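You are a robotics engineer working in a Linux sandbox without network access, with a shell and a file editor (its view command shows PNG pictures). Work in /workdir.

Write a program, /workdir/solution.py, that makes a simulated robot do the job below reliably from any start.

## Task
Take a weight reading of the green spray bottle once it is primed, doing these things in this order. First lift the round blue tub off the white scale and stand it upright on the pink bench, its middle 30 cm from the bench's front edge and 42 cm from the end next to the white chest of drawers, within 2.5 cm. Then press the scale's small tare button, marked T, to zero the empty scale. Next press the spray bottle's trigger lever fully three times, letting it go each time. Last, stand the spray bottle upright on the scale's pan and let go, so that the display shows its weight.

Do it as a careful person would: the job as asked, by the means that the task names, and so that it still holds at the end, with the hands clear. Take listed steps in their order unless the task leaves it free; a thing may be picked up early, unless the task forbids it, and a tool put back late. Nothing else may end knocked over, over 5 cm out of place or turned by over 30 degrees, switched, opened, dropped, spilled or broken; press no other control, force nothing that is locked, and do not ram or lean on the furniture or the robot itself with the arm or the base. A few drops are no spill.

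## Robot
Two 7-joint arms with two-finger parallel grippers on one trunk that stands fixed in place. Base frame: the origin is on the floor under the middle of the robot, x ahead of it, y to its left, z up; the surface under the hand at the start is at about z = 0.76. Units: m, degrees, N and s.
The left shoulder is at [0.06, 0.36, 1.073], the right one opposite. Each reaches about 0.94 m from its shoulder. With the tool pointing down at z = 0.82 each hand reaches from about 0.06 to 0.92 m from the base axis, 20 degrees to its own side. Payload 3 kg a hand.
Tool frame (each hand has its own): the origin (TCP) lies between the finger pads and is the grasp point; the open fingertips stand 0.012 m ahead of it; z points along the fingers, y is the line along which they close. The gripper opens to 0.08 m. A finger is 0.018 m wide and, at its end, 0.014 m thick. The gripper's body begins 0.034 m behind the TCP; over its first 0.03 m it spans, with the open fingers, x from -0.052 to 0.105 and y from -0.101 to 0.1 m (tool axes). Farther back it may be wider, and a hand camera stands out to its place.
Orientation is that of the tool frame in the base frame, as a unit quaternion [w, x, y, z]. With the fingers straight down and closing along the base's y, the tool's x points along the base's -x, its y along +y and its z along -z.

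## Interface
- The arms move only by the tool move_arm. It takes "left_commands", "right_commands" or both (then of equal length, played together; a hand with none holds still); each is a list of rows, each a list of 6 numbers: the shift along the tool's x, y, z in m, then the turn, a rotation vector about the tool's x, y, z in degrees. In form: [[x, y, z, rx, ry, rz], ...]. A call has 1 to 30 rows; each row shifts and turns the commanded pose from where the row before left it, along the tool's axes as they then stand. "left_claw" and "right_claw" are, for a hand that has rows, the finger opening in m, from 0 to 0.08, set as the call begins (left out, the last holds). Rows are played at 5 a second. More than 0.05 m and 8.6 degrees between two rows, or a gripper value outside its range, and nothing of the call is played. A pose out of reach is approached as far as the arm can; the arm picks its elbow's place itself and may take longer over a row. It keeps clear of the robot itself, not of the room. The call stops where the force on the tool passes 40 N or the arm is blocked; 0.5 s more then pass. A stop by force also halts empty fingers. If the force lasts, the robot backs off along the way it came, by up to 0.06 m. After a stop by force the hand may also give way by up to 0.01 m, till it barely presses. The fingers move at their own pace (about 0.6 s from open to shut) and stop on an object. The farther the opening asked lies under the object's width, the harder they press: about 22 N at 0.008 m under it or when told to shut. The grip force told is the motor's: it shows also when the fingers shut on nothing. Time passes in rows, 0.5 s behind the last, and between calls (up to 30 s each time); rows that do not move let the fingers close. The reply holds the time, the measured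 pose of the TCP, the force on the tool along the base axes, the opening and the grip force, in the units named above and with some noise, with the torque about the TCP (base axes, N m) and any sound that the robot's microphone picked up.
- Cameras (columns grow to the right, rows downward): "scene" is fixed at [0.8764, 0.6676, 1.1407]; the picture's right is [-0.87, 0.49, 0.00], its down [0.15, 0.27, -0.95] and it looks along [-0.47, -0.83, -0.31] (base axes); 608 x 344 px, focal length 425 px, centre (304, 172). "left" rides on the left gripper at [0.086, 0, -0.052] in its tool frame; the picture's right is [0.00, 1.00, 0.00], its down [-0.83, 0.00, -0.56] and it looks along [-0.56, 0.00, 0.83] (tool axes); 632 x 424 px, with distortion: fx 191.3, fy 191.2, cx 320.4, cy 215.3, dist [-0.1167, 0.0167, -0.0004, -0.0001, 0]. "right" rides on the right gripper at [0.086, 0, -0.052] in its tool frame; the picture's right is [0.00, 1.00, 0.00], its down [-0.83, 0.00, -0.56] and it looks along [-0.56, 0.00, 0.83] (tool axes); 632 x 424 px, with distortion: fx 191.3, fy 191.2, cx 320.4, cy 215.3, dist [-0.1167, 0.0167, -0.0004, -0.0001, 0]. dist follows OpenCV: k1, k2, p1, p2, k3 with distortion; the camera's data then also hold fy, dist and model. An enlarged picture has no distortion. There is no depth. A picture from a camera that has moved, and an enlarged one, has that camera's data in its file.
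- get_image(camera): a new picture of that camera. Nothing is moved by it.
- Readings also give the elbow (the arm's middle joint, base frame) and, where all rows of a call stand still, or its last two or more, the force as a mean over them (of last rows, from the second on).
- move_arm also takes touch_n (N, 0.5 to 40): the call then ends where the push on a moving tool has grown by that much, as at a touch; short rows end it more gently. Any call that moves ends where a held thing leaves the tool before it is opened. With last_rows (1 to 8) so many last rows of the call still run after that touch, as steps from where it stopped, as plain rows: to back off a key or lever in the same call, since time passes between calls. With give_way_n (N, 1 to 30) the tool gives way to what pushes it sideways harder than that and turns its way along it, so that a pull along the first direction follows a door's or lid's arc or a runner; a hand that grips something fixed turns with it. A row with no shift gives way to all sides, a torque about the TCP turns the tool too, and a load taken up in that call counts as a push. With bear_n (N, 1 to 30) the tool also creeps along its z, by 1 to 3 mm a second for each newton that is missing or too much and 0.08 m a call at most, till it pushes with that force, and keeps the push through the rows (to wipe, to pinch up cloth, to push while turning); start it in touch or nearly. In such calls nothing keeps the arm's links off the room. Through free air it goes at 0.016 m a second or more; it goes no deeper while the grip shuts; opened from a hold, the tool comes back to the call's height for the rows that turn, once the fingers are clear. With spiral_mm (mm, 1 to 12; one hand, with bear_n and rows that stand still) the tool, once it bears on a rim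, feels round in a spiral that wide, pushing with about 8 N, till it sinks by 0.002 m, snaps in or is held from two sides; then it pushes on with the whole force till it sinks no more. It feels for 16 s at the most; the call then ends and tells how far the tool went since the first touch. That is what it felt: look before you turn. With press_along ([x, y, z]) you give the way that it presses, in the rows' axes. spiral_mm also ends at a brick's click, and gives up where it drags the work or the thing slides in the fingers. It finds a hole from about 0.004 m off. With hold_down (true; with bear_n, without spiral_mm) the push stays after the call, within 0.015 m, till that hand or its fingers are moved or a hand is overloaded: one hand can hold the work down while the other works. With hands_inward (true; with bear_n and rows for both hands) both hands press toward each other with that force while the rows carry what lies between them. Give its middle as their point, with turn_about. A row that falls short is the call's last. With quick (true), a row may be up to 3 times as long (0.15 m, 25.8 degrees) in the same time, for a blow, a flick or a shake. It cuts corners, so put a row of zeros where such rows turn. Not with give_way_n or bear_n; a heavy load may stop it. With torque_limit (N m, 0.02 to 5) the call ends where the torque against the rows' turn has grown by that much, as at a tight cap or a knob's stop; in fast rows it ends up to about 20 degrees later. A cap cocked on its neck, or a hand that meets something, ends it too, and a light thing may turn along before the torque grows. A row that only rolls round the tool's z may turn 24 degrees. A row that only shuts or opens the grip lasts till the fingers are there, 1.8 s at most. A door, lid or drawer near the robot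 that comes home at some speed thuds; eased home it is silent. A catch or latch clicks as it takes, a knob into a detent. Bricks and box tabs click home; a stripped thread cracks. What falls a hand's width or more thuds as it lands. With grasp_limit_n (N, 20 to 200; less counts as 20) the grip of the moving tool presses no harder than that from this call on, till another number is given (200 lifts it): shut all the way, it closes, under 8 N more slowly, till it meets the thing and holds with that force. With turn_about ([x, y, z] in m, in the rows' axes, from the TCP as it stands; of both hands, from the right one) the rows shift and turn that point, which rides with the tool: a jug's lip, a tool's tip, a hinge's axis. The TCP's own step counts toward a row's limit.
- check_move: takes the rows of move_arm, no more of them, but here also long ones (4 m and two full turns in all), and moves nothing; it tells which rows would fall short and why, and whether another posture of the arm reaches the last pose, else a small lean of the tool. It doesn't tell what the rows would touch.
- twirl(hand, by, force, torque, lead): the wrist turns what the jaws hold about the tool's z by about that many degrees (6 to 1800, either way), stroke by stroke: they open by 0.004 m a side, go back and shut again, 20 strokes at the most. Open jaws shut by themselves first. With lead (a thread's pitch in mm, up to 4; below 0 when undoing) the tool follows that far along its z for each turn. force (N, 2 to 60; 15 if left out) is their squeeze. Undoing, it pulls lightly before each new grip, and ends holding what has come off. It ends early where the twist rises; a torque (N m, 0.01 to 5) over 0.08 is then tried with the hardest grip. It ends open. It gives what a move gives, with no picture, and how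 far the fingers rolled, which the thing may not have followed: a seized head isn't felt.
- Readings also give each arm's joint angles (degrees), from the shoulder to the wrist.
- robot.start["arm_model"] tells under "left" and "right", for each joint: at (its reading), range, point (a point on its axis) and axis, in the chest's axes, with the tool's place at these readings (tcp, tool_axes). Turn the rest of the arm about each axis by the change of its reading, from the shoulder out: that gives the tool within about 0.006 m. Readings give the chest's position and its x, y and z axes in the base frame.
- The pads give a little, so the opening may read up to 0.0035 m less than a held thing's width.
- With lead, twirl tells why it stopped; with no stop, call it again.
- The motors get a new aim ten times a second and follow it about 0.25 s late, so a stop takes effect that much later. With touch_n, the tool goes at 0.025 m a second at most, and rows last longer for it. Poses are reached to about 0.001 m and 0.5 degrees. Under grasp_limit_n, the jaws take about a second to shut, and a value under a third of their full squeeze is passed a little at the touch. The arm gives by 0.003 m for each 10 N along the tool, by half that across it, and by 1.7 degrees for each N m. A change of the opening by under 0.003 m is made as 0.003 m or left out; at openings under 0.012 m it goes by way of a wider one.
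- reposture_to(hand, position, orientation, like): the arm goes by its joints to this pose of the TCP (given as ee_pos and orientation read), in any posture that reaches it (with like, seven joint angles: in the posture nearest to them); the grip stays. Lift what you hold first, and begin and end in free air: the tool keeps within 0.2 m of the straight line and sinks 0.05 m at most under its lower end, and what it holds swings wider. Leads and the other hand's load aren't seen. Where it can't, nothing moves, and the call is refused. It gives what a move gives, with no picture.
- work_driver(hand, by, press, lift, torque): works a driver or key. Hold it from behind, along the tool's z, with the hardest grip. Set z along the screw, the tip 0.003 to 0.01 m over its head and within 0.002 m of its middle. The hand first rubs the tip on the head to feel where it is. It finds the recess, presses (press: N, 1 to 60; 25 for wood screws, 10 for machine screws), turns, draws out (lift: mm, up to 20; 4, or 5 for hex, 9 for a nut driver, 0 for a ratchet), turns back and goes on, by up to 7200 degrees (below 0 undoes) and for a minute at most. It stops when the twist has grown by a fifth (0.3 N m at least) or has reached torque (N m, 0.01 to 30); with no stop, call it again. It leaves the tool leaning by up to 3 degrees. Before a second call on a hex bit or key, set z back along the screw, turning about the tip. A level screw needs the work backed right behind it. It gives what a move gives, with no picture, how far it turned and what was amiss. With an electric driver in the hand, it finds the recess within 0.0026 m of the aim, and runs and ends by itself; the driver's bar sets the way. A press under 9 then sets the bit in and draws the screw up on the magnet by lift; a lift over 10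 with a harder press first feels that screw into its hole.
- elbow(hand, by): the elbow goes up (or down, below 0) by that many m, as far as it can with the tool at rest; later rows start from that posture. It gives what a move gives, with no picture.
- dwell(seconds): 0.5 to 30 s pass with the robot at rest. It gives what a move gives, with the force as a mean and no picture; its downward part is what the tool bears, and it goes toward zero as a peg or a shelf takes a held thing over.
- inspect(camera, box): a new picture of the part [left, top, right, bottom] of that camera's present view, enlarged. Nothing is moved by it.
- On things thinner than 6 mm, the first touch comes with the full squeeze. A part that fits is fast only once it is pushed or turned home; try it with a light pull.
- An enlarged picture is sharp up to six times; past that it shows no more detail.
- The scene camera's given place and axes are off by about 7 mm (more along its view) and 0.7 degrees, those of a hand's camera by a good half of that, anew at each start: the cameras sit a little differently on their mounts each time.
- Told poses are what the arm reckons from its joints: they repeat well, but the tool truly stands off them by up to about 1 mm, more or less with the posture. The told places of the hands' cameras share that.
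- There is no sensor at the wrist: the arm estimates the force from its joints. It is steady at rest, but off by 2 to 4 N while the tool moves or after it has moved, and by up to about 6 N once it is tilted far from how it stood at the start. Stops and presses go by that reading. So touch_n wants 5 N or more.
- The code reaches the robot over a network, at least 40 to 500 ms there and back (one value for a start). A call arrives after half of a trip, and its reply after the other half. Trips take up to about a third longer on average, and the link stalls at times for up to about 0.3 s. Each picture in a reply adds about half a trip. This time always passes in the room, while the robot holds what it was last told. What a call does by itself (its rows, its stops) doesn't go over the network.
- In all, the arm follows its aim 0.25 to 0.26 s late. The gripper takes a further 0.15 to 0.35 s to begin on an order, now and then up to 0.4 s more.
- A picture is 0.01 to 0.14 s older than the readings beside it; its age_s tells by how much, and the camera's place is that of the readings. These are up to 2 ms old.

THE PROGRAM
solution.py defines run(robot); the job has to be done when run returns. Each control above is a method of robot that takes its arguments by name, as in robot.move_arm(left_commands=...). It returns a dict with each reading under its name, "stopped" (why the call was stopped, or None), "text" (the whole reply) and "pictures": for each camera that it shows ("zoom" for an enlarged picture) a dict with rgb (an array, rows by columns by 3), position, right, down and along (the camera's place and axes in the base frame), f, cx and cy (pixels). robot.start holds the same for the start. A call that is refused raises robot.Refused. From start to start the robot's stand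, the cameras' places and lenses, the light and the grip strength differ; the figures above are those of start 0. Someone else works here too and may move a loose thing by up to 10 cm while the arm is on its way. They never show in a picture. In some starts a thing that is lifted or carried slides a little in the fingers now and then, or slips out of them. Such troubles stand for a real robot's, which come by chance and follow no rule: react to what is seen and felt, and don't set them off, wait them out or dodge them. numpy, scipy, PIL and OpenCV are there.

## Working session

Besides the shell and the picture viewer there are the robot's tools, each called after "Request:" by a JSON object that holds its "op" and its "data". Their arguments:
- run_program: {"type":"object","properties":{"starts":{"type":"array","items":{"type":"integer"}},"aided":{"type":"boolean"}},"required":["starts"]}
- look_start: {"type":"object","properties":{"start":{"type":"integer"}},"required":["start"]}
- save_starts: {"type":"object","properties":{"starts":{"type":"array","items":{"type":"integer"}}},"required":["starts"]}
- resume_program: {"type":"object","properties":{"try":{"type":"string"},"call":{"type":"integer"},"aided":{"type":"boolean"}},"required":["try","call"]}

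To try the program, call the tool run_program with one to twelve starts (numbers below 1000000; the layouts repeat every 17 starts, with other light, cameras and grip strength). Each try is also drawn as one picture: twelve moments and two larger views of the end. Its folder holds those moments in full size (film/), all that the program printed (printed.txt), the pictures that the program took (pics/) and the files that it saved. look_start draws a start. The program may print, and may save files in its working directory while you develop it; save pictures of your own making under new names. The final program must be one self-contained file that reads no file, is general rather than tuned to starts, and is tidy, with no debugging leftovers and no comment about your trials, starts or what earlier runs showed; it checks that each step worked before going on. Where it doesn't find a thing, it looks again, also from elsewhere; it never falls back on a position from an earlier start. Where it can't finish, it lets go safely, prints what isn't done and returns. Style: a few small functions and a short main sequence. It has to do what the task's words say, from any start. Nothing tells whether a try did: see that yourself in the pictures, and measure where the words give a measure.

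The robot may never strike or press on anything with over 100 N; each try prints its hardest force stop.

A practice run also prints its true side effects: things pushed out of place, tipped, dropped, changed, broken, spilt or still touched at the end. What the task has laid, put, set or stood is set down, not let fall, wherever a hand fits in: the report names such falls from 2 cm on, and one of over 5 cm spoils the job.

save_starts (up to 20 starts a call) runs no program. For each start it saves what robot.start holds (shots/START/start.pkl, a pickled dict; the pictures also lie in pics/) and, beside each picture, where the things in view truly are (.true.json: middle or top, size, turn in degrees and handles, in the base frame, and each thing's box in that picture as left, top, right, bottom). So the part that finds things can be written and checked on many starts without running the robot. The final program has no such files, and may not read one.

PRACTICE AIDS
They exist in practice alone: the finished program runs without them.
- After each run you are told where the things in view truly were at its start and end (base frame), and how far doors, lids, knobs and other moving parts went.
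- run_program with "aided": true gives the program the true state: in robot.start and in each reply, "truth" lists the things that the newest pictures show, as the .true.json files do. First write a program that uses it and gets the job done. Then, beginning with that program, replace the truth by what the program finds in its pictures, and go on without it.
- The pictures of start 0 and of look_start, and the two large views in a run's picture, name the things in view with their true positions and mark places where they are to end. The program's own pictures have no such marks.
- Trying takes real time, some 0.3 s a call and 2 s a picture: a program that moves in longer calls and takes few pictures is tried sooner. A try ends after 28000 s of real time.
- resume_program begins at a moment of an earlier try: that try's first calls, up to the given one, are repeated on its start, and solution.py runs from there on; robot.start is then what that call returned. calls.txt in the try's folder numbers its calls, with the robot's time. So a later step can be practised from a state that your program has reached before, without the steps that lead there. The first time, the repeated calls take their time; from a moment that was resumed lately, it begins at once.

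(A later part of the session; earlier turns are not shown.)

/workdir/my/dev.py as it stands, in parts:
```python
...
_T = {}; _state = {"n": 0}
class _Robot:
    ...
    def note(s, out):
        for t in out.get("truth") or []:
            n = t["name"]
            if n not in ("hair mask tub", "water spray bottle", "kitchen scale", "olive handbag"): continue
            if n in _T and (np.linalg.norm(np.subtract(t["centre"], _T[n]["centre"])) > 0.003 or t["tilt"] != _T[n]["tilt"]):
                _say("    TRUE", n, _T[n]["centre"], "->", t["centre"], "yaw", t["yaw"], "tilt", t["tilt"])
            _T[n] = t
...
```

Request:
{"op": "run_program", "data": {"starts": [12,13,14,15,16,5], "aided": true}}

```text
start 12: the program ran to its end; ended at 217 s after 177 calls; force stops 0; side effects: none; picture: runs/028_start12/film.png
truly, at the start (base frame, m): hair mask tub middle [0.628, 0.11, 0.799], turned 90.0 degrees; packing bench top [0.75, -0.53, 0.76], turned 90.0 degrees; kitchen scale tare button middle [0.524, 0.055, 0.779], slid to -0.0 (shut 0.0, open 0.002); water spray bottle trigger middle [0.57, -0.089, 0.941], turned to -0.0 degrees (shut 0.0, open 20.0); water spray bottle middle [0.57, -0.059, 0.873], turned 90.0 degrees; kitchen scale pan top [0.628, 0.11, 0.778], turned -90.0 degrees; olive handbag flap middle [0.618, -0.27, 0.888], turned to -0.0 degrees (shut 0.0, open 150.0); olive handbag middle [0.64, -0.27, 0.83], turned -90.0 degrees; hair mask tub lid middle [0.628, 0.11, 0.817], turned 90.0 degrees; desk fan vanes middle [0.879, 0.08, 1.025], turned to -0.0 degrees (shut 0.0, open 180.0); kitchen scale middle [0.61, 0.11, 0.769], turned -90.0 degrees; hand cream pot lid middle [0.745, -0.4, 0.796], turned -90.0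 degrees; highlighter box middle [0.59, -0.48, 0.764], turned -48.0 degrees; hand cream pot middle [0.745, -0.4, 0.779], turned -90.0 degrees; binder clip lever middle [0.674, -0.481, 0.768], turned to -0.0 degrees (shut 0.0, open 41.0); face cloth middle [0.819, 0.471, 0.803], its own corners [[0.974, 0.313, 0.803], [0.977, 0.615, 0.803], [0.673, 0.623, 0.803], [0.671, 0.321, 0.803]], 100% lying open
truly, at the end (base frame, m): hair mask tub middle [0.526, -0.197, 0.781], turned 90.0 degrees; packing bench top [0.75, -0.53, 0.76], turned 90.0 degrees; kitchen scale tare button middle [0.524, 0.055, 0.779], slid to -0.0 (shut 0.0, open 0.002); water spray bottle trigger middle [0.62, 0.074, 0.958], turned to -0.0 degrees (shut 0.0, open 20.0); water spray bottle middle [0.628, 0.103, 0.89], turned 76.0 degrees; kitchen scale pan top [0.628, 0.11, 0.778], turned -90.0 degrees; olive handbag flap middle [0.618, -0.27, 0.888], turned to -0.0 degrees (shut 0.0, open 150.0); highlighter box middle [0.59, -0.48, 0.764], turned -48.0 degrees; nude eyeshadow palette lid middle [0.61, -0.59, 0.771], turned to -0.0 degrees (shut 0.0, open 120.0); nude eyeshadow palette middle [0.61, -0.59, 0.764], turned -98.0 degrees; kitchen scale middle [0.61, 0.11, 0.769], turned -90.0 degrees; binder clip lever middle [0.674, -0.481, 0.768], turned to -0.0 degrees (shut 0.0, open 41.0)
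truly, parts that move: kitchen scale tare button slides from 0 (shut) to 2 (open) mm: -0 at the start, -0 to 1.6 on the way, -0 at the end; water spray bottle trigger turns from 0 (shut) to 20 (open) degrees: -0 at the start, -0 to 20 on the way, -0 at the end; olive handbag flap turns from 0 (shut) to 150 (open) degrees: -0 at the start, -0 to -0 on the way, -0 at the end; desk fan vanes turns from 0 (shut) to 180 (open) degrees: -0 at the start, -0 to -0 on the way, -0 at the end; binder clip lever turns from 0 (shut) to 41 (open) degrees: -0 at the start, -0 to -0 on the way, -0 at the end; nude eyeshadow palette lid turns from 0 (shut) to 120 (open) degrees: -0 at the start, -0 to -0 on the way, -0 at the end; desk fan speed dial turns from 0 (shut) to 120 (open) degrees: 0 at the start, 0 to 0 on the way, 0 at the end
case 0 (-0.09, 0.03, -30, 'tare')
tare: the spray bottle slid in the fingers
Done.

start 13: the program ran to its end; ended at 243 s after 161 calls; force stops 0; side effects: none; picture: runs/028_start13/film.png
truly, at the start (base frame, m): hair mask tub middle [0.578, 0.16, 0.799], turned 90.0 degrees; packing bench top [0.7, -0.48, 0.76], turned 90.0 degrees; kitchen scale tare button middle [0.474, 0.105, 0.779], slid to -0.0 (shut 0.0, open 0.002); water spray bottle trigger middle [0.52, -0.039, 0.941], turned to -0.0 degrees (shut 0.0, open 20.0); water spray bottle middle [0.52, -0.008, 0.873], turned 90.0 degrees; kitchen scale pan top [0.578, 0.16, 0.778], turned -90.0 degrees; olive handbag flap middle [0.568, -0.22, 0.888], turned to -0.0 degrees (shut 0.0, open 150.0); hair mask tub lid middle [0.578, 0.16, 0.817], turned 90.0 degrees; desk fan vanes middle [0.829, 0.13, 1.025], turned to -0.0 degrees (shut 0.0, open 180.0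); olive handbag middle [0.59, -0.22, 0.83], turned -90.0 degrees; kitchen scale middle [0.56, 0.16, 0.769], turned -90.0 degrees; desk fan speed dial middle [0.8, 0.134, 0.807], turned to 0.0 degrees (shut 0.0, open 120.0); desk fan middle [0.87, 0.125, 0.959], turned -98.0 degrees; ink pad middle [0.755, -0.14, 0.768], turned -90.0 degrees; index card middle [0.65, -0.01, 0.76], turned -180.0 degrees; index card middle [0.515, -0.01, 0.76], turned -180.0 degrees
truly, at the end (base frame, m): hair mask tub middle [0.479, -0.144, 0.781], turned 90.0 degrees; packing bench top [0.7, -0.48, 0.76], turned 90.0 degrees; kitchen scale tare button middle [0.474, 0.105, 0.779], slid to -0.0 (shut 0.0, open 0.002); water spray bottle trigger middle [0.579, 0.123, 0.958], turned to -0.0 degrees (shut 0.0, open 20.0); water spray bottle middle [0.581, 0.154, 0.89], turned 86.0 degrees; kitchen scale pan top [0.578, 0.16, 0.778], turned -90.0 degrees; nude eyeshadow palette lid middle [0.56, -0.54, 0.771], turned to -0.0 degrees (shut 0.0, open 120.0); nude eyeshadow palette middle [0.56, -0.54, 0.764], turned -98.0 degrees; highlighter box middle [0.54, -0.43, 0.764], turned -48.0 degrees; olive handbag flap middle [0.568, -0.22, 0.888], turned to -0.0 degrees (shut 0.0, open 150.0); desk fan vanes middle [0.829, 0.13, 1.025], turned to -0.0 degrees (shut 0.0, open 180.0); binder clip lever middle [0.624, -0.431, 0.768], turned to -0.0 degrees (shut 0.0, open 41.0); thin bangle middle [0.595, -0.645, 0.762], turned 120.0 degrees; kitchen scale middle [0.56, 0.16, 0.769], turned -90.0 degrees; makeup brush middle [0.47, -0.79, 0.776], turned 94.0 degrees; index card middle [0.515, -0.009, 0.76], turned -180.0 degrees
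truly, parts that move: kitchen scale tare button slides from 0 (shut) to 2 (open) mm: -0 at the start, -0 to 1.6 on the way, -0 at the end; water spray bottle trigger turns from 0 (shut) to 20 (open) degrees: -0 at the start, -0 to 20 on the way, -0 at the end; olive handbag flap turns from 0 (shut) to 150 (open) degrees: -0 at the start, -0 to -0 on the way, -0 at the end; desk fan vanes turns from 0 (shut) to 180 (open) degrees: -0 at the start, -0 to -0 on the way, -0 at the end; desk fan speed dial turns from 0 (shut) to 120 (open) degrees: 0 at the start, 0 to 0 on the way, 0 at the end; nude eyeshadow palette lid turns from 0 (shut) to 120 (open) degrees: -0 at the start, -0 to -0 on the way, -0 at the end; binder clip lever turns from 0 (shut) to 41 (open) degrees: -0 at the start, -0 to -0 on the way, -0 at the end; rose eyeshadow palette lid turns from 0 (shut) to 120 (open) degrees: -0 at the start, -0 to -0 on the way, -0 at the end
case 1 (0.03, -0.05, 40, 'prime')
Done.

start 14: the program ran to its end; ended at 232 s after 185 calls; force stops 0; side effects: none; picture: runs/028_start14/film.png
truly, at the start (base frame, m): hair mask tub middle [0.628, 0.11, 0.799], turned 90.0 degrees; packing bench top [0.75, -0.53, 0.76], turned 90.0 degrees; kitchen scale tare button middle [0.524, 0.055, 0.779], slid to -0.0 (shut 0.0, open 0.002); water spray bottle trigger middle [0.57, -0.089, 0.941], turned to -0.0 degrees (shut 0.0, open 20.0); water spray bottle middle [0.57, -0.058, 0.873], turned 90.0 degrees; kitchen scale pan top [0.628, 0.11, 0.778], turned -90.0 degrees; olive handbag flap middle [0.618, -0.27, 0.888], turned to -0.0 degrees (shut 0.0, open 150.0); olive handbag middle [0.64, -0.27, 0.83], turned -90.0 degrees; hand cream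 pot lid middle [0.745, -0.4, 0.796], turned -90.0 degrees; hair mask tub lid middle [0.628, 0.11, 0.817], turned 90.0 degrees; hand cream pot middle [0.745, -0.4, 0.779], turned -90.0 degrees; binder clip lever middle [0.674, -0.481, 0.768], turned to -0.0 degrees (shut 0.0, open 41.0); highlighter box middle [0.59, -0.48, 0.764], turned -48.0 degrees; nail polish bottle cap middle [0.825, -0.434, 0.797], turned -90.0 degrees; kitchen scale middle [0.61, 0.11, 0.769], turned -90.0 degrees; ink pad middle [0.805, -0.19, 0.768], turned -90.0 degrees
truly, at the end (base frame, m): hair mask tub middle [0.529, -0.198, 0.781], turned 90.0 degrees; packing bench top [0.75, -0.53, 0.76], turned 90.0 degrees; kitchen scale tare button middle [0.524, 0.055, 0.779], slid to -0.0 (shut 0.0, open 0.002); water spray bottle trigger middle [0.629, 0.071, 0.958], turned to -0.0 degrees (shut 0.0, open 20.0); water spray bottle middle [0.628, 0.102, 0.89], turned 92.0 degrees; kitchen scale pan top [0.628, 0.11, 0.778], turned -90.0 degrees; olive handbag flap middle [0.618, -0.27, 0.888], turned to -0.0 degrees (shut 0.0, open 150.0); highlighter box middle [0.59, -0.48, 0.764], turned -48.0 degrees; nude eyeshadow palette lid middle [0.61, -0.59, 0.771], turned to -0.0 degrees (shut 0.0, open 120.0); nude eyeshadow palette middle [0.61, -0.59, 0.764], turned -98.0 degrees; kitchen scale middle [0.61, 0.11, 0.769], turned -90.0 degrees; binder clip lever middle [0.674, -0.481, 0.768], turned to -0.0 degrees (shut 0.0, open 41.0); binder clip middle [0.675, -0.483, 0.764], turned -170.0 degrees
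truly, parts that move: kitchen scale tare button slides from 0 (shut) to 2 (open) mm: -0 at the start, -0 to 1.6 on the way, -0 at the end; water spray bottle trigger turns from 0 (shut) to 20 (open) degrees: -0 at the start, -0 to 20 on the way, -0 at the end; olive handbag flap turns from 0 (shut) to 150 (open) degrees: -0 at the start, -0 to -0 on the way, -0 at the end; binder clip lever turns from 0 (shut) to 41 (open) degrees: -0 at the start, -0 to -0 on the way, -0 at the end; desk fan vanes turns from 0 (shut) to 180 (open) degrees: -0 at the start, -0 to -0 on the way, -0 at the end; nude eyeshadow palette lid turns from 0 (shut) to 120 (open) degrees: -0 at the start, -0 to -0 on the way, -0 at the end; desk fan speed dial turns from 0 (shut) to 120 (open) degrees: 0 at the start, 0 to 0 on the way, 0 at the end
move_tub: the tub slid in the fingers
case 2 (-0.06, 0, -45, 'prime')
Done.

start 15: the program ran to its end; ended at 208 s after 155 calls; force stops 0; side effects: none; picture: runs/028_start15/film.png
truly, at the start (base frame, m): hair mask tub middle [0.578, 0.16, 0.799], turned 90.0 degrees; packing bench top [0.7, -0.48, 0.76], turned 90.0 degrees; kitchen scale tare button middle [0.474, 0.105, 0.779], slid to -0.0 (shut 0.0, open 0.002); water spray bottle trigger middle [0.52, -0.039, 0.941], turned to -0.0 degrees (shut 0.0, open 20.0); water spray bottle middle [0.52, -0.009, 0.873], turned 90.0 degrees; kitchen scale pan top [0.578, 0.16, 0.778], turned -90.0 degrees; olive handbag flap middle [0.568, -0.22, 0.888], turned to -0.0 degrees (shut 0.0, open 150.0); hair mask tub lid middle [0.578, 0.16, 0.817], turned 90.0 degrees; olive handbag middle [0.59, -0.22, 0.83], turned -90.0 degrees; kitchen scale middle [0.56,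 0.16, 0.769], turned -90.0 degrees; desk fan vanes middle [0.829, 0.13, 1.025], turned to -0.0 degrees (shut 0.0, open 180.0); ink pad middle [0.755, -0.14, 0.768], turned -90.0 degrees; hand cream pot lid middle [0.695, -0.35, 0.796], turned -90.0 degrees; rubber stamp middle [0.75, -0.005, 0.799], turned -90.0 degrees; hand cream pot middle [0.695, -0.35, 0.779], turned -90.0 degrees; index card middle [0.65, -0.01, 0.76], turned -180.0 degrees
truly, at the end (base frame, m): hair mask tub middle [0.483, -0.149, 0.781], turned 90.0 degrees; packing bench top [0.7, -0.48, 0.76], turned 90.0 degrees; kitchen scale tare button middle [0.474, 0.105, 0.779], slid to -0.0 (shut 0.0, open 0.002); water spray bottle trigger middle [0.596, 0.117, 0.958], turned to -0.0 degrees (shut 0.0, open 20.0); water spray bottle middle [0.585, 0.146, 0.89], turned 110.0 degrees; kitchen scale pan top [0.578, 0.16, 0.778], turned -90.0 degrees; nude eyeshadow palette lid middle [0.56, -0.54, 0.771], turned to -0.0 degrees (shut 0.0, open 120.0); nude eyeshadow palette middle [0.56, -0.54, 0.764], turned -98.0 degrees; highlighter box middle [0.54, -0.43, 0.764], turned -48.0 degrees; olive handbag flap middle [0.568, -0.22, 0.888], turned to -0.0 degrees (shut 0.0, open 150.0); desk fan vanes middle [0.829, 0.13, 1.025], turned to -0.0 degrees (shut 0.0, open 180.0); binder clip lever middle [0.624, -0.431, 0.768], turned to -0.0 degrees (shut 0.0, open 41.0); thin bangle middle [0.595, -0.645, 0.762], turned 120.0 degrees; kitchen scale middle [0.56, 0.16, 0.769], turned -90.0 degrees; makeup brush middle [0.47, -0.79, 0.776], turned 94.0 degrees; index card middle [0.511, -0.029, 0.76], turned 175.0 degrees
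truly, parts that move: kitchen scale tare button slides from 0 (shut) to 2 (open) mm: -0 at the start, -0 to 1.6 on the way, -0 at the end; water spray bottle trigger turns from 0 (shut) to 20 (open) degrees: -0 at the start, -0 to 20 on the way, -0 at the end; olive handbag flap turns from 0 (shut) to 150 (open) degrees: -0 at the start, -0 to -0 on the way, -0 at the end; desk fan vanes turns from 0 (shut) to 180 (open) degrees: -0 at the start, -0 to -0 on the way, -0 at the end; nude eyeshadow palette lid turns from 0 (shut) to 120 (open) degrees: -0 at the start, -0 to -0 on the way, -0 at the end; desk fan speed dial turns from 0 (shut) to 120 (open) degrees: 0 at the start, 0 to 0 on the way, 0 at the end; binder clip lever turns from 0 (shut) to 41 (open) degrees: -0 at the start, -0 to -0 on the way, -0 at the end
case 3 (-0.09, -0.03, 25, 'weigh')
Done.

start 16: the program ran to its end; ended at 214 s after 147 calls; force stops 0; side effects: none; picture: runs/028_start16/film.png
truly, at the start (base frame, m): hair mask tub middle [0.578, 0.16, 0.799], turned 90.0 degrees; packing bench top [0.7, -0.48, 0.76], turned 90.0 degrees; kitchen scale tare button middle [0.474, 0.105, 0.779], slid to -0.0 (shut 0.0, open 0.002); water spray bottle trigger middle [0.52, -0.039, 0.941], turned to -0.0 degrees (shut 0.0, open 20.0); water spray bottle middle [0.52, -0.008, 0.873], turned 90.0 degrees; kitchen scale pan top [0.578, 0.16, 0.778], turned -90.0 degrees; olive handbag flap middle [0.568, -0.22, 0.888], turned to -0.0 degrees (shut 0.0, open 150.0); olive handbag middle [0.59, -0.22, 0.83], turned -90.0 degrees; hair mask tub lid middle [0.578, 0.16, 0.817], turned 90.0 degrees; hand cream pot lid middle [0.695, -0.35, 0.796], turned -90.0 degrees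; hand cream pot middle [0.695, -0.35, 0.779], turned -90.0 degrees; nail polish bottle cap middle [0.775, -0.384, 0.797], turned -90.0 degrees; ink pad middle [0.755, -0.14, 0.768], turned -90.0 degrees; kitchen scale middle [0.56, 0.16, 0.769], turned -90.0 degrees; nail polish bottle cap middle [0.769, -0.432, 0.797], turned -90.0 degrees; nail polish bottle middle [0.775, -0.384, 0.781], turned -90.0 degrees
truly, at the end (base frame, m): hair mask tub middle [0.481, -0.15, 0.781], turned 90.0 degrees; packing bench top [0.7, -0.48, 0.76], turned 90.0 degrees; kitchen scale tare button middle [0.474, 0.105, 0.779], slid to -0.0 (shut 0.0, open 0.002); water spray bottle trigger middle [0.563, 0.12, 0.958], turned to -0.0 degrees (shut 0.0, open 20.0); water spray bottle middle [0.577, 0.148, 0.89], turned 64.0 degrees; kitchen scale pan top [0.578, 0.16, 0.778], turned -90.0 degrees; nude eyeshadow palette lid middle [0.56, -0.54, 0.771], turned to -0.0 degrees (shut 0.0, open 120.0); nude eyeshadow palette middle [0.56, -0.54, 0.764], turned -98.0 degrees; highlighter box middle [0.54, -0.43, 0.764], turned -48.0 degrees; olive handbag flap middle [0.568, -0.22, 0.888], turned to -0.0 degrees (shut 0.0, open 150.0); desk fan vanes middle [0.829, 0.13, 1.025], turned to -0.0 degrees (shut 0.0, open 180.0); binder clip lever middle [0.624, -0.431, 0.768], turned to -0.0 degrees (shut 0.0, open 41.0); thin bangle middle [0.595, -0.645, 0.762], turned 120.0 degrees; kitchen scale middle [0.56, 0.16, 0.769], turned -90.0 degrees; makeup brush middle [0.47, -0.79, 0.776], turned 94.0 degrees; index card middle [0.515, -0.013, 0.76], turned -180.0 degrees
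truly, parts that move: kitchen scale tare button slides from 0 (shut) to 2 (open) mm: -0 at the start, -0 to 1.6 on the way, -0 at the end; water spray bottle trigger turns from 0 (shut) to 20 (open) degrees: -0 at the start, -0 to 20 on the way, -0 at the end; olive handbag flap turns from 0 (shut) to 150 (open) degrees: -0 at the start, -0 to -0 on the way, -0 at the end; desk fan vanes turns from 0 (shut) to 180 (open) degrees: -0 at the start, -0 to -0 on the way, -0 at the end; nude eyeshadow palette lid turns from 0 (shut) to 120 (open) degrees: -0 at the start, -0 to -0 on the way, -0 at the end; desk fan speed dial turns from 0 (shut) to 120 (open) degrees: 0 at the start, 0 to 0 on the way, 0 at the end; binder clip lever turns from 0 (shut) to 41 (open) degrees: -0 at the start, -0 to -0 on the way, -0 at the end
case 4 (0.1, 0, -25, 'weigh')
Done.

start 5: the program ran to its end; ended at 195 s after 143 calls; force stops 0; side effects: none; picture: runs/028_start5/film.png
truly, at the start (base frame, m): hair mask tub middle [0.578, 0.16, 0.799], turned 90.0 degrees; packing bench top [0.7, -0.48, 0.76], turned 90.0 degrees; kitchen scale tare button middle [0.474, 0.105, 0.779], slid to -0.0 (shut 0.0, open 0.002); water spray bottle trigger middle [0.52, -0.039, 0.941], turned to -0.0 degrees (shut 0.0, open 20.0); water spray bottle middle [0.52, -0.008, 0.873], turned 90.0 degrees; kitchen scale pan top [0.578, 0.16, 0.778], turned -90.0 degrees; olive handbag flap middle [0.568, -0.22, 0.888], turned to -0.0 degrees (shut 0.0, open 150.0); olive handbag middle [0.59, -0.22, 0.83], turned -90.0 degrees; hair mask tub lid middle [0.578, 0.16, 0.817], turned 90.0 degrees; desk fan vanes middle [0.829, 0.13, 1.025], turned to -0.0 degrees (shut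 0.0, open 180.0); ink pad middle [0.755, -0.14, 0.768], turned -90.0 degrees; hand cream pot lid middle [0.695, -0.35, 0.796], turned -90.0 degrees; index card middle [0.65, -0.01, 0.76], turned -180.0 degrees; rubber stamp middle [0.75, -0.005, 0.799], turned -90.0 degrees; kitchen scale middle [0.56, 0.16, 0.769], turned -90.0 degrees; hand cream pot middle [0.695, -0.35, 0.779], turned -90.0 degrees
truly, at the end (base frame, m): hair mask tub middle [0.479, -0.15, 0.781], turned 90.0 degrees; packing bench top [0.7, -0.48, 0.76], turned 90.0 degrees; kitchen scale tare button middle [0.474, 0.105, 0.779], slid to -0.0 (shut 0.0, open 0.002); water spray bottle trigger middle [0.561, 0.123, 0.958], turned to -0.0 degrees (shut 0.0, open 20.0); water spray bottle middle [0.573, 0.151, 0.89], turned 66.0 degrees; kitchen scale pan top [0.578, 0.16, 0.778], turned -90.0 degrees; nude eyeshadow palette lid middle [0.56, -0.54, 0.771], turned to -0.0 degrees (shut 0.0, open 120.0); nude eyeshadow palette middle [0.56, -0.54, 0.764], turned -98.0 degrees; highlighter box middle [0.54, -0.43, 0.764], turned -48.0 degrees; olive handbag flap middle [0.568, -0.22, 0.888], turned to -0.0 degrees (shut 0.0, open 150.0); desk fan vanes middle [0.829, 0.13, 1.025], turned to -0.0 degrees (shut 0.0, open 180.0); binder clip lever middle [0.624, -0.431, 0.768], turned to -0.0 degrees (shut 0.0, open 41.0); thin bangle middle [0.595, -0.645, 0.762], turned 120.0 degrees; kitchen scale middle [0.56, 0.16, 0.769], turned -90.0 degrees; makeup brush middle [0.47, -0.79, 0.776], turned 94.0 degrees; index card middle [0.515, -0.014, 0.76], turned 180.0 degrees
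truly, parts that move: kitchen scale tare button slides from 0 (shut) to 2 (open) mm: -0 at the start, -0 to 1.5 on the way, -0 at the end; water spray bottle trigger turns from 0 (shut) to 20 (open) degrees: -0 at the start, -0 to 20 on the way, -0 at the end; olive handbag flap turns from 0 (shut) to 150 (open) degrees: -0 at the start, -0 to -0 on the way, -0 at the end; desk fan vanes turns from 0 (shut) to 180 (open) degrees: -0 at the start, -0 to -0 on the way, -0 at the end; nude eyeshadow palette lid turns from 0 (shut) to 120 (open) degrees: -0 at the start, -0 to -0 on the way, -0 at the end; binder clip lever turns from 0 (shut) to 41 (open) degrees: -0 at the start, -0 to -0 on the way, -0 at the end; desk fan speed dial turns from 0 (shut) to 120 (open) degrees: 0 at the start, 0 to 0 on the way, 0 at the end
case 5 (-0.1, 0.0, -20, 'weigh')
Done.
```

```bash
cd /workdir && awk '/STEP prime/{p=1} /STEP shift/{p=0} p' runs/028_start15/log.txt | sed -e 's/ q \[.*\]//' | cut -c1-175 | sed -n '12,52p'; python3 my/summ.py 028 | grep -v "TRUE water\|PRINT" | cut -c1-200
```

```text
   71 track spray bottle [  0.5193  -0.0007   0.76   268.75  ] err [-0.7 -0.   0.  -1.2] q 0.87
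72 move t 97.2 [0.5185, -0.0153, 0.9241] claw None w 0.0797 0.1 F [0.6, -1.2, -2.5] 
   73 track spray bottle [  0.5203  -0.0007   0.76   269.875 ] err [ 0.3 -0.   0.  -0.1] q 0.66
74 move t 99.1 [0.5203, -0.0154, 0.9233] claw 0.064 w 0.0638 0.7 F [1.2, -0.1, -1.5] 
75 move t 100.6 [0.5202, -0.0153, 0.9236] claw 0.0605 w 0.0626 5.7 F [0.9, -0.8, -1.2] 
76 move t 102.0 [0.5205, -0.0082, 0.9248] claw 0.046 w 0.051 17.7 F [0.2, -1.7, -0.7]  heard: click
77 move t 103.4 [0.5205, -0.0081, 0.9248] claw 0.08 w 0.0799 0.0 F [0.6, -1.5, -1.2] 
    TRUE water spray bottle [0.52, -0.009, 0.873] -> [0.521, -0.004, 0.873] yaw 90.0 tilt 0
   78 track spray bottle [  0.5208   0.0038   0.76   269.875 ] err [-0.2 -0.5  0.  -0.1] q 0.65
79 move t 104.8 [0.5204, -0.0111, 0.9238] claw None w 0.0799 0.0 F [0.3, 0.0, -1.1] 
   80 track spray bottle [  0.5208   0.0038   0.76   269.5   ] err [-0.2 -0.5  0.  -0.5] q 0.63
81 move t 106.6 [0.5204, -0.0108, 0.9241] claw 0.064 w 0.0638 0.0 F [0.9, 0.5, -1.8] 
82 move t 108.1 [0.521, -0.0104, 0.9241] claw 0.0605 w 0.0627 5.3 F [0.4, -0.2, -2.1] 
83 move t 109.5 [0.5207, -0.0042, 0.9236] claw 0.046 w 0.0508 17.8 F [0.6, 3.4, -1.4]  heard: click
84 move t 110.8 [0.5206, -0.0047, 0.9237] claw 0.08 w 0.0799 0.7 F [0.2, 2.1, -1.2] 
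    TRUE water spray bottle [0.521, -0.004, 0.873] -> [0.52, -0.008, 0.873] yaw 90.0 tilt 1
   85 track spray bottle [  0.5203   0.0003   0.76   270.625 ] err [ 0.3 -0.   0.   0.6] q 0.63
86 move t 112.5 [0.5201, -0.0136, 0.9236] claw None w 0.0798 0.0 F [3.1, -0.8, -1.5] 
    TRUE water spray bottle [0.52, -0.008, 0.873] -> [0.52, -0.01, 0.873] yaw 90.0 tilt 0
   87 track spray bottle [  0.5203  -0.0022   0.76   268.75  ] err [ 0.3 -0.5  0.  -1.2] q 0.61
88 move t 113.9 [0.5203, -0.0172, 0.9244] claw None w 0.0798 0.1 F [3.4, -0.1, -1.1] 
   89 track spray bottle [  0.5198  -0.0022   0.76   269.5   ] err [-0.2 -0.5  0.  -0.5] q 0.62
90 move t 115.8 [0.5198, -0.0168, 0.9241] claw 0.064 w 0.0638 0.0 F [3.5, 0.4, -1.0] 
91 move t 117.2 [0.5193, -0.0163, 0.9237] claw 0.0605 w 0.0624 5.4 F [2.7, -1.3, -0.2] 
92 move t 119.4 [0.5202, -0.0105, 0.9246] claw 0.046 w 0.0498 15.4 F [3.6, 1.5, -2.8]  heard: click
93 move t 121.5 [0.5202, -0.0106, 0.9245] claw 0.08 w 0.0799 0.0 F [2.4, 2.0, -1.5] 
    TRUE water spray bottle [0.52, -0.01, 0.873] -> [0.52, -0.014, 0.873] yaw 90.0 tilt 1
   94 track spray bottle [  0.5203  -0.0052   0.76   270.25  ] err [0.3 0.5 0.  0.2] q 0.63
95 move t 123.1 [0.5204, -0.0193, 0.9235] claw None w 0.0799 0.1 F [1.3, 1.8, 1.4] 
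    TRUE water spray bottle [0.52, -0.014, 0.873] -> [0.519, -0.015, 0.873] yaw 90.0 tilt 0
   96 track spray bottle [  0.5193  -0.0067   0.76   269.125 ] err [ 0.3 -0.   0.  -0.9] q 0.60
97 move t 124.5 [0.5204, -0.0192, 0.9236] claw 0.08 w 0.0799 0.0 F [1.3, 1.9, 1.4] 
98 move t 127.7 [0.4092, -0.0195, 0.9334] claw None w 0.0799 0.0 F [2.4, 1.3, -1.9] 
99 move t 129.8 [0.4089, -0.02, 1.1798] claw None w 0.0799 0.0 F [1.6, 2.2, -1.7] 
100 move t 130.9 [0.4403, 0.0495, 1.1795] claw None w 0.0799 0.1 F [0.6, 0.5, -0.9] 
101 repo t 134.4 [0.44, 0.0499, 1.1796] claw None w 0.0799 0.1 F [0.9, -0.2, 0.1] 
== runs/028_start12
   scor[3,3,0,0] ssca[4,4,0,0] none[12:spr] sbot[12,5,18,1] stub[11,2,18,0] ttub[2,1,2,0] tbot[10,14,31,4] tbut[0,3,0,0]
== runs/028_start13
   scor[1,6,0,0] ssca[5,6,0,1] sbot[10,5,18,2] stub[9,6,18,0] ttub[2,3,2,0] tbut[1,5,0,0] tbot[1,4,1,3]
== runs/028_start14
   scor[1,2,0,0] ssca[4,2,0,0] none[12:spr] sbot[14,5,18,2] stub[12,3,18,0] ttub[9,2,14,0] tbut[1,2,0,0] tbot[2,2,1,4]
== runs/028_start15
   scor[2,1,0,0] ssca[6,4,0,0] sbot[11,4,18,1] stub[14,8,18,0] ttub[5,1,4,0] tbut[1,3,0,0] tbot[3,3,0,3] none[122:spr,124:spr,126:spr]
== runs/028_start16
   scor[1,2,0,0] ssca[4,2,0,0] sbot[7,2,18,5] stub[12,4,18,0] ttub[3,2,2,0] tbut[1,2,0,0] tbot[1,3,1,2]
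== runs/028_start5
   scor[0,0,0,0] ssca[4,2,0,1] sbot[7,4,18,5] stub[12,4,18,0] ttub[4,1,2,0] tbut[1,1,0,0] tbot[2,2,1,2] none[116:spr]
```

```bash
cd /workdir && python3 - <<'E'
s=open('my/dev.py').read()
s=s.replace('''            if n not in ("hair mask tub"''','''            if n == "index card" and "kitchen scale" in _T and abs(t["centre"][0] - _T["kitchen scale"]["centre"][0] + 0.045) < 0.06 and abs(t["centre"][1] - _T["kitchen scale"]["centre"][1] + 0.17) < 0.08: pass
            elif n not in ("hair mask tub"''')
open('my/dev.py','w').write(s)
E
cat my/sol.py my/dev.py > solution.py
```

```text
(no output)
```

Request:
{"op": "run_program", "data": {"starts": [300,301,302,303,304,305,306,307,308,309,310,311], "aided": true}}

```text
start 300: the program ran to its end; ended at 175 s after 133 calls; force stops 0; side effects: none; picture: runs/029_start300/film.png
truly, at the start (base frame, m): hair mask tub middle [0.578, 0.16, 0.799], turned 90.0 degrees; kitchen scale tare button middle [0.474, 0.105, 0.779], slid to -0.0 (shut 0.0, open 0.002); water spray bottle trigger middle [0.52, -0.039, 0.941], turned to -0.0 degrees (shut 0.0, open 20.0); water spray bottle middle [0.52, -0.008, 0.873], turned 90.0 degrees; kitchen scale pan top [0.578, 0.16, 0.778], turned -90.0 degrees; olive handbag flap middle [0.568, -0.22, 0.888], turned to -0.0 degrees (shut 0.0, open 150.0); olive handbag middle [0.59, -0.22, 0.83], turned -90.0 degrees; ink pad middle [0.755, -0.14, 0.768], turned -90.0 degrees; index card middle [0.65, -0.01, 0.76], turned -180.0 degrees; hair mask tub lid middle [0.578, 0.16, 0.817], turned 90.0 degrees; rubber stamp middle [0.75, -0.005, 0.799], turned -90.0 degrees; index card middle [0.515, -0.01, 0.76], turned -180.0 degrees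; hand cream pot lid middle [0.695, -0.35, 0.796], turned -90.0 degrees; desk fan vanes middle [0.829, 0.13, 1.025], turned to -0.0 degrees (shut 0.0, open 180.0); kitchen scale middle [0.56, 0.16, 0.769], turned -90.0 degrees; nail polish bottle cap middle [0.775, -0.384, 0.797], turned -90.0 degrees
truly, at the end (base frame, m): hair mask tub middle [0.48, -0.148, 0.781], turned 90.0 degrees; packing bench top [0.7, -0.48, 0.76], turned 90.0 degrees; kitchen scale tare button middle [0.474, 0.105, 0.779], slid to -0.0 (shut 0.0, open 0.002); water spray bottle trigger middle [0.579, 0.116, 0.958], turned to -0.0 degrees (shut 0.0, open 20.0); water spray bottle middle [0.58, 0.147, 0.89], turned 89.0 degrees; kitchen scale pan top [0.578, 0.16, 0.778], turned -90.0 degrees; nude eyeshadow palette lid middle [0.56, -0.54, 0.771], turned to -0.0 degrees (shut 0.0, open 120.0); nude eyeshadow palette middle [0.56, -0.54, 0.764], turned -98.0 degrees; highlighter box middle [0.54, -0.43, 0.764], turned -48.0 degrees; olive handbag flap middle [0.568, -0.22, 0.888], turned to -0.0 degrees (shut 0.0, open 150.0); desk fan vanes middle [0.829, 0.13, 1.025], turned to -0.0 degrees (shut 0.0, open 180.0); binder clip lever middle [0.624, -0.431, 0.768], turned to -0.0 degrees (shut 0.0, open 41.0); thin bangle middle [0.595, -0.645, 0.762], turned 120.0 degrees; kitchen scale middle [0.56, 0.16, 0.769], turned -90.0 degrees; makeup brush middle [0.47, -0.79, 0.776], turned 94.0 degrees; index card middle [0.515, -0.011, 0.76], turned 180.0 degrees
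truly, parts that move: kitchen scale tare button slides from 0 (shut) to 2 (open) mm: -0 at the start, -0 to 1.5 on the way, -0 at the end; water spray bottle trigger turns from 0 (shut) to 20 (open) degrees: -0 at the start, -0 to 20 on the way, -0 at the end; olive handbag flap turns from 0 (shut) to 150 (open) degrees: -0 at the start, -0 to -0 on the way, -0 at the end; desk fan vanes turns from 0 (shut) to 180 (open) degrees: -0 at the start, -0 to -0 on the way, -0 at the end; nude eyeshadow palette lid turns from 0 (shut) to 120 (open) degrees: -0 at the start, -0 to -0 on the way, -0 at the end; rose eyeshadow palette lid turns from 0 (shut) to 120 (open) degrees: -0 at the start, -0 to -0 on the way, -0 at the end; desk fan speed dial turns from 0 (shut) to 120 (open) degrees: 0 at the start, 0 to 0 on the way, 0 at the end; binder clip lever turns from 0 (shut) to 41 (open) degrees: -0 at the start, -0 to -0 on the way, -0 at the end
Done.

start 301: the program ran to its end; ended at 190 s after 156 calls; force stops 0; side effects: none; picture: runs/029_start301/film.png
truly, at the start (base frame, m): hair mask tub middle [0.628, 0.11, 0.799], turned 90.0 degrees; packing bench top [0.75, -0.53, 0.76], turned 90.0 degrees; kitchen scale tare button middle [0.524, 0.055, 0.779], slid to -0.0 (shut 0.0, open 0.002); water spray bottle trigger middle [0.57, -0.089, 0.941], turned to -0.0 degrees (shut 0.0, open 20.0); water spray bottle middle [0.57, -0.058, 0.873], turned 90.0 degrees; kitchen scale pan top [0.628, 0.11, 0.778], turned -90.0 degrees; olive handbag flap middle [0.618, -0.27, 0.888], turned to -0.0 degrees (shut 0.0, open 150.0); olive handbag middle [0.64, -0.27, 0.83], turned -90.0 degrees; hair mask tub lid middle [0.628, 0.11, 0.817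], turned 90.0 degrees; kitchen scale middle [0.61, 0.11, 0.769], turned -90.0 degrees; index card middle [0.565, -0.06, 0.76], turned -180.0 degrees; highlighter box middle [0.59, -0.48, 0.764], turned -48.0 degrees; desk fan vanes middle [0.879, 0.08, 1.025], turned to -0.0 degrees (shut 0.0, open 180.0)
truly, at the end (base frame, m): hair mask tub middle [0.532, -0.197, 0.781], turned 89.0 degrees; packing bench top [0.75, -0.53, 0.76], turned 90.0 degrees; kitchen scale tare button middle [0.524, 0.055, 0.779], slid to -0.0 (shut 0.0, open 0.002); water spray bottle trigger middle [0.63, 0.069, 0.958], turned to -0.0 degrees (shut 0.0, open 20.0); water spray bottle middle [0.633, 0.099, 0.89], turned 85.0 degrees; kitchen scale pan top [0.628, 0.11, 0.778], turned -90.0 degrees; olive handbag flap middle [0.618, -0.27, 0.888], turned to -0.0 degrees (shut 0.0, open 150.0); highlighter box middle [0.59, -0.48, 0.764], turned -48.0 degrees; nude eyeshadow palette lid middle [0.61, -0.59, 0.771], turned to -0.0 degrees (shut 0.0, open 120.0); nude eyeshadow palette middle [0.61, -0.59, 0.764], turned -98.0 degrees; kitchen scale middle [0.61, 0.11, 0.769], turned -90.0 degrees; binder clip lever middle [0.674, -0.481, 0.768], turned to -0.0 degrees (shut 0.0, open 41.0)
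truly, parts that move: kitchen scale tare button slides from 0 (shut) to 2 (open) mm: -0 at the start, -0 to 1.7 on the way, -0 at the end; water spray bottle trigger turns from 0 (shut) to 20 (open) degrees: -0 at the start, -0 to 20 on the way, -0 at the end; olive handbag flap turns from 0 (shut) to 150 (open) degrees: -0 at the start, -0 to -0 on the way, -0 at the end; desk fan vanes turns from 0 (shut) to 180 (open) degrees: -0 at the start, -0 to -0 on the way, -0 at the end; nude eyeshadow palette lid turns from 0 (shut) to 120 (open) degrees: -0 at the start, -0 to -0 on the way, -0 at the end; binder clip lever turns from 0 (shut) to 41 (open) degrees: -0 at the start, -0 to -0 on the way, -0 at the end; desk fan speed dial turns from 0 (shut) to 120 (open) degrees: 0 at the start, 0 to 0 on the way, 0 at the end
move_tub: the tub slid in the fingers
Done.

start 302: the program ran to its end; ended at 152 s after 132 calls; force stops 0; side effects: none; picture: runs/029_start302/film.png
truly, at the start (base frame, m): hair mask tub middle [0.578, 0.16, 0.799], turned 90.0 degrees; packing bench top [0.7, -0.48, 0.76], turned 90.0 degrees; kitchen scale tare button middle [0.474, 0.105, 0.779], slid to -0.0 (shut 0.0, open 0.002); water spray bottle trigger middle [0.52, -0.039, 0.941], turned to -0.0 degrees (shut 0.0, open 20.0); water spray bottle middle [0.52, -0.008, 0.873], turned 90.0 degrees; kitchen scale pan top [0.578, 0.16, 0.778], turned -90.0 degrees; olive handbag flap middle [0.568, -0.22, 0.888], turned to -0.0 degrees (shut 0.0, open 150.0); hair mask tub lid middle [0.578, 0.16, 0.817], turned 90.0 degrees; olive handbag middle [0.59, -0.22, 0.83], turned -90.0 degrees; desk fan vanes middle [0.829, 0.13, 1.025], turned to -0.0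 degrees (shut 0.0, open 180.0); kitchen scale middle [0.56, 0.16, 0.769], turned -90.0 degrees; ink pad middle [0.755, -0.14, 0.768], turned -90.0 degrees; rubber stamp middle [0.75, -0.005, 0.799], turned -90.0 degrees; index card middle [0.65, -0.01, 0.76], turned -180.0 degrees; hand cream pot lid middle [0.695, -0.35, 0.796], turned -90.0 degrees; face cloth middle [0.769, 0.521, 0.803], its own corners [[0.924, 0.363, 0.803], [0.927, 0.665, 0.803], [0.623, 0.673, 0.803], [0.621, 0.371, 0.803]], 100% lying open
truly, at the end (base frame, m): hair mask tub middle [0.472, -0.149, 0.781], turned 90.0 degrees; packing bench top [0.7, -0.48, 0.76], turned 90.0 degrees; kitchen scale tare button middle [0.474, 0.105, 0.779], slid to -0.0 (shut 0.0, open 0.002); water spray bottle trigger middle [0.574, 0.122, 0.958], turned to -0.0 degrees (shut 0.0, open 20.0); water spray bottle middle [0.577, 0.153, 0.89], turned 83.0 degrees; kitchen scale pan top [0.578, 0.16, 0.778], turned -90.0 degrees; nude eyeshadow palette lid middle [0.56, -0.54, 0.771], turned to -0.0 degrees (shut 0.0, open 120.0); nude eyeshadow palette middle [0.56, -0.54, 0.764], turned -98.0 degrees; highlighter box middle [0.54, -0.43, 0.764], turned -48.0 degrees; olive handbag flap middle [0.568, -0.22, 0.888], turned to -0.0 degrees (shut 0.0, open 150.0); desk fan vanes middle [0.829, 0.13, 1.025], turned to -0.0 degrees (shut 0.0, open 180.0); binder clip lever middle [0.624, -0.431, 0.768], turned to -0.0 degrees (shut 0.0, open 41.0); thin bangle middle [0.595, -0.645, 0.762], turned 120.0 degrees; kitchen scale middle [0.56, 0.16, 0.769], turned -90.0 degrees; makeup brush middle [0.47, -0.79, 0.776], turned 94.0 degrees; index card middle [0.515, -0.011, 0.76], turned -180.0 degrees
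truly, parts that move: kitchen scale tare button slides from 0 (shut) to 2 (open) mm: -0 at the start, -0 to 1.5 on the way, -0 at the end; water spray bottle trigger turns from 0 (shut) to 20 (open) degrees: -0 at the start, -0 to 20 on the way, -0 at the end; olive handbag flap turns from 0 (shut) to 150 (open) degrees: -0 at the start, -0 to -0 on the way, -0 at the end; desk fan vanes turns from 0 (shut) to 180 (open) degrees: -0 at the start, -0 to -0 on the way, -0 at the end; desk fan speed dial turns from 0 (shut) to 120 (open) degrees: 0 at the start, 0 to 0 on the way, 0 at the end; nude eyeshadow palette lid turns from 0 (shut) to 120 (open) degrees: -0 at the start, -0 to -0 on the way, -0 at the end; binder clip lever turns from 0 (shut) to 41 (open) degrees: -0 at the start, -0 to -0 on the way, -0 at the end; rose eyeshadow palette lid turns from 0 (shut) to 120 (open) degrees: -0 at the start, -0 to -0 on the way, -0 at the end
Done.

start 303: the program ran to its end; ended at 189 s after 153 calls; force stops 0; side effects: none; picture: runs/029_start303/film.png
truly, at the start (base frame, m): hair mask tub middle [0.628, 0.11, 0.799], turned 90.0 degrees; packing bench top [0.75, -0.53, 0.76], turned 90.0 degrees; kitchen scale tare button middle [0.524, 0.055, 0.779], slid to -0.0 (shut 0.0, open 0.002); water spray bottle trigger middle [0.57, -0.089, 0.941], turned to -0.0 degrees (shut 0.0, open 20.0); water spray bottle middle [0.57, -0.058, 0.873], turned 90.0 degrees; kitchen scale pan top [0.628, 0.11, 0.778], turned -90.0 degrees; olive handbag flap middle [0.618, -0.27, 0.888], turned to -0.0 degrees (shut 0.0, open 150.0); hair mask tub lid middle [0.628, 0.11, 0.817], turned 90.0 degrees; olive handbag middle [0.64, -0.27, 0.83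], turned -90.0 degrees; kitchen scale middle [0.61, 0.11, 0.769], turned -90.0 degrees; highlighter box middle [0.59, -0.48, 0.764], turned -48.0 degrees; index card middle [0.565, -0.06, 0.76], turned -180.0 degrees; desk fan vanes middle [0.879, 0.08, 1.025], turned to -0.0 degrees (shut 0.0, open 180.0); binder clip lever middle [0.674, -0.481, 0.768], turned to -0.0 degrees (shut 0.0, open 41.0); index card middle [0.7, -0.06, 0.76], turned -180.0 degrees; ink pad middle [0.805, -0.19, 0.768], turned -90.0 degrees
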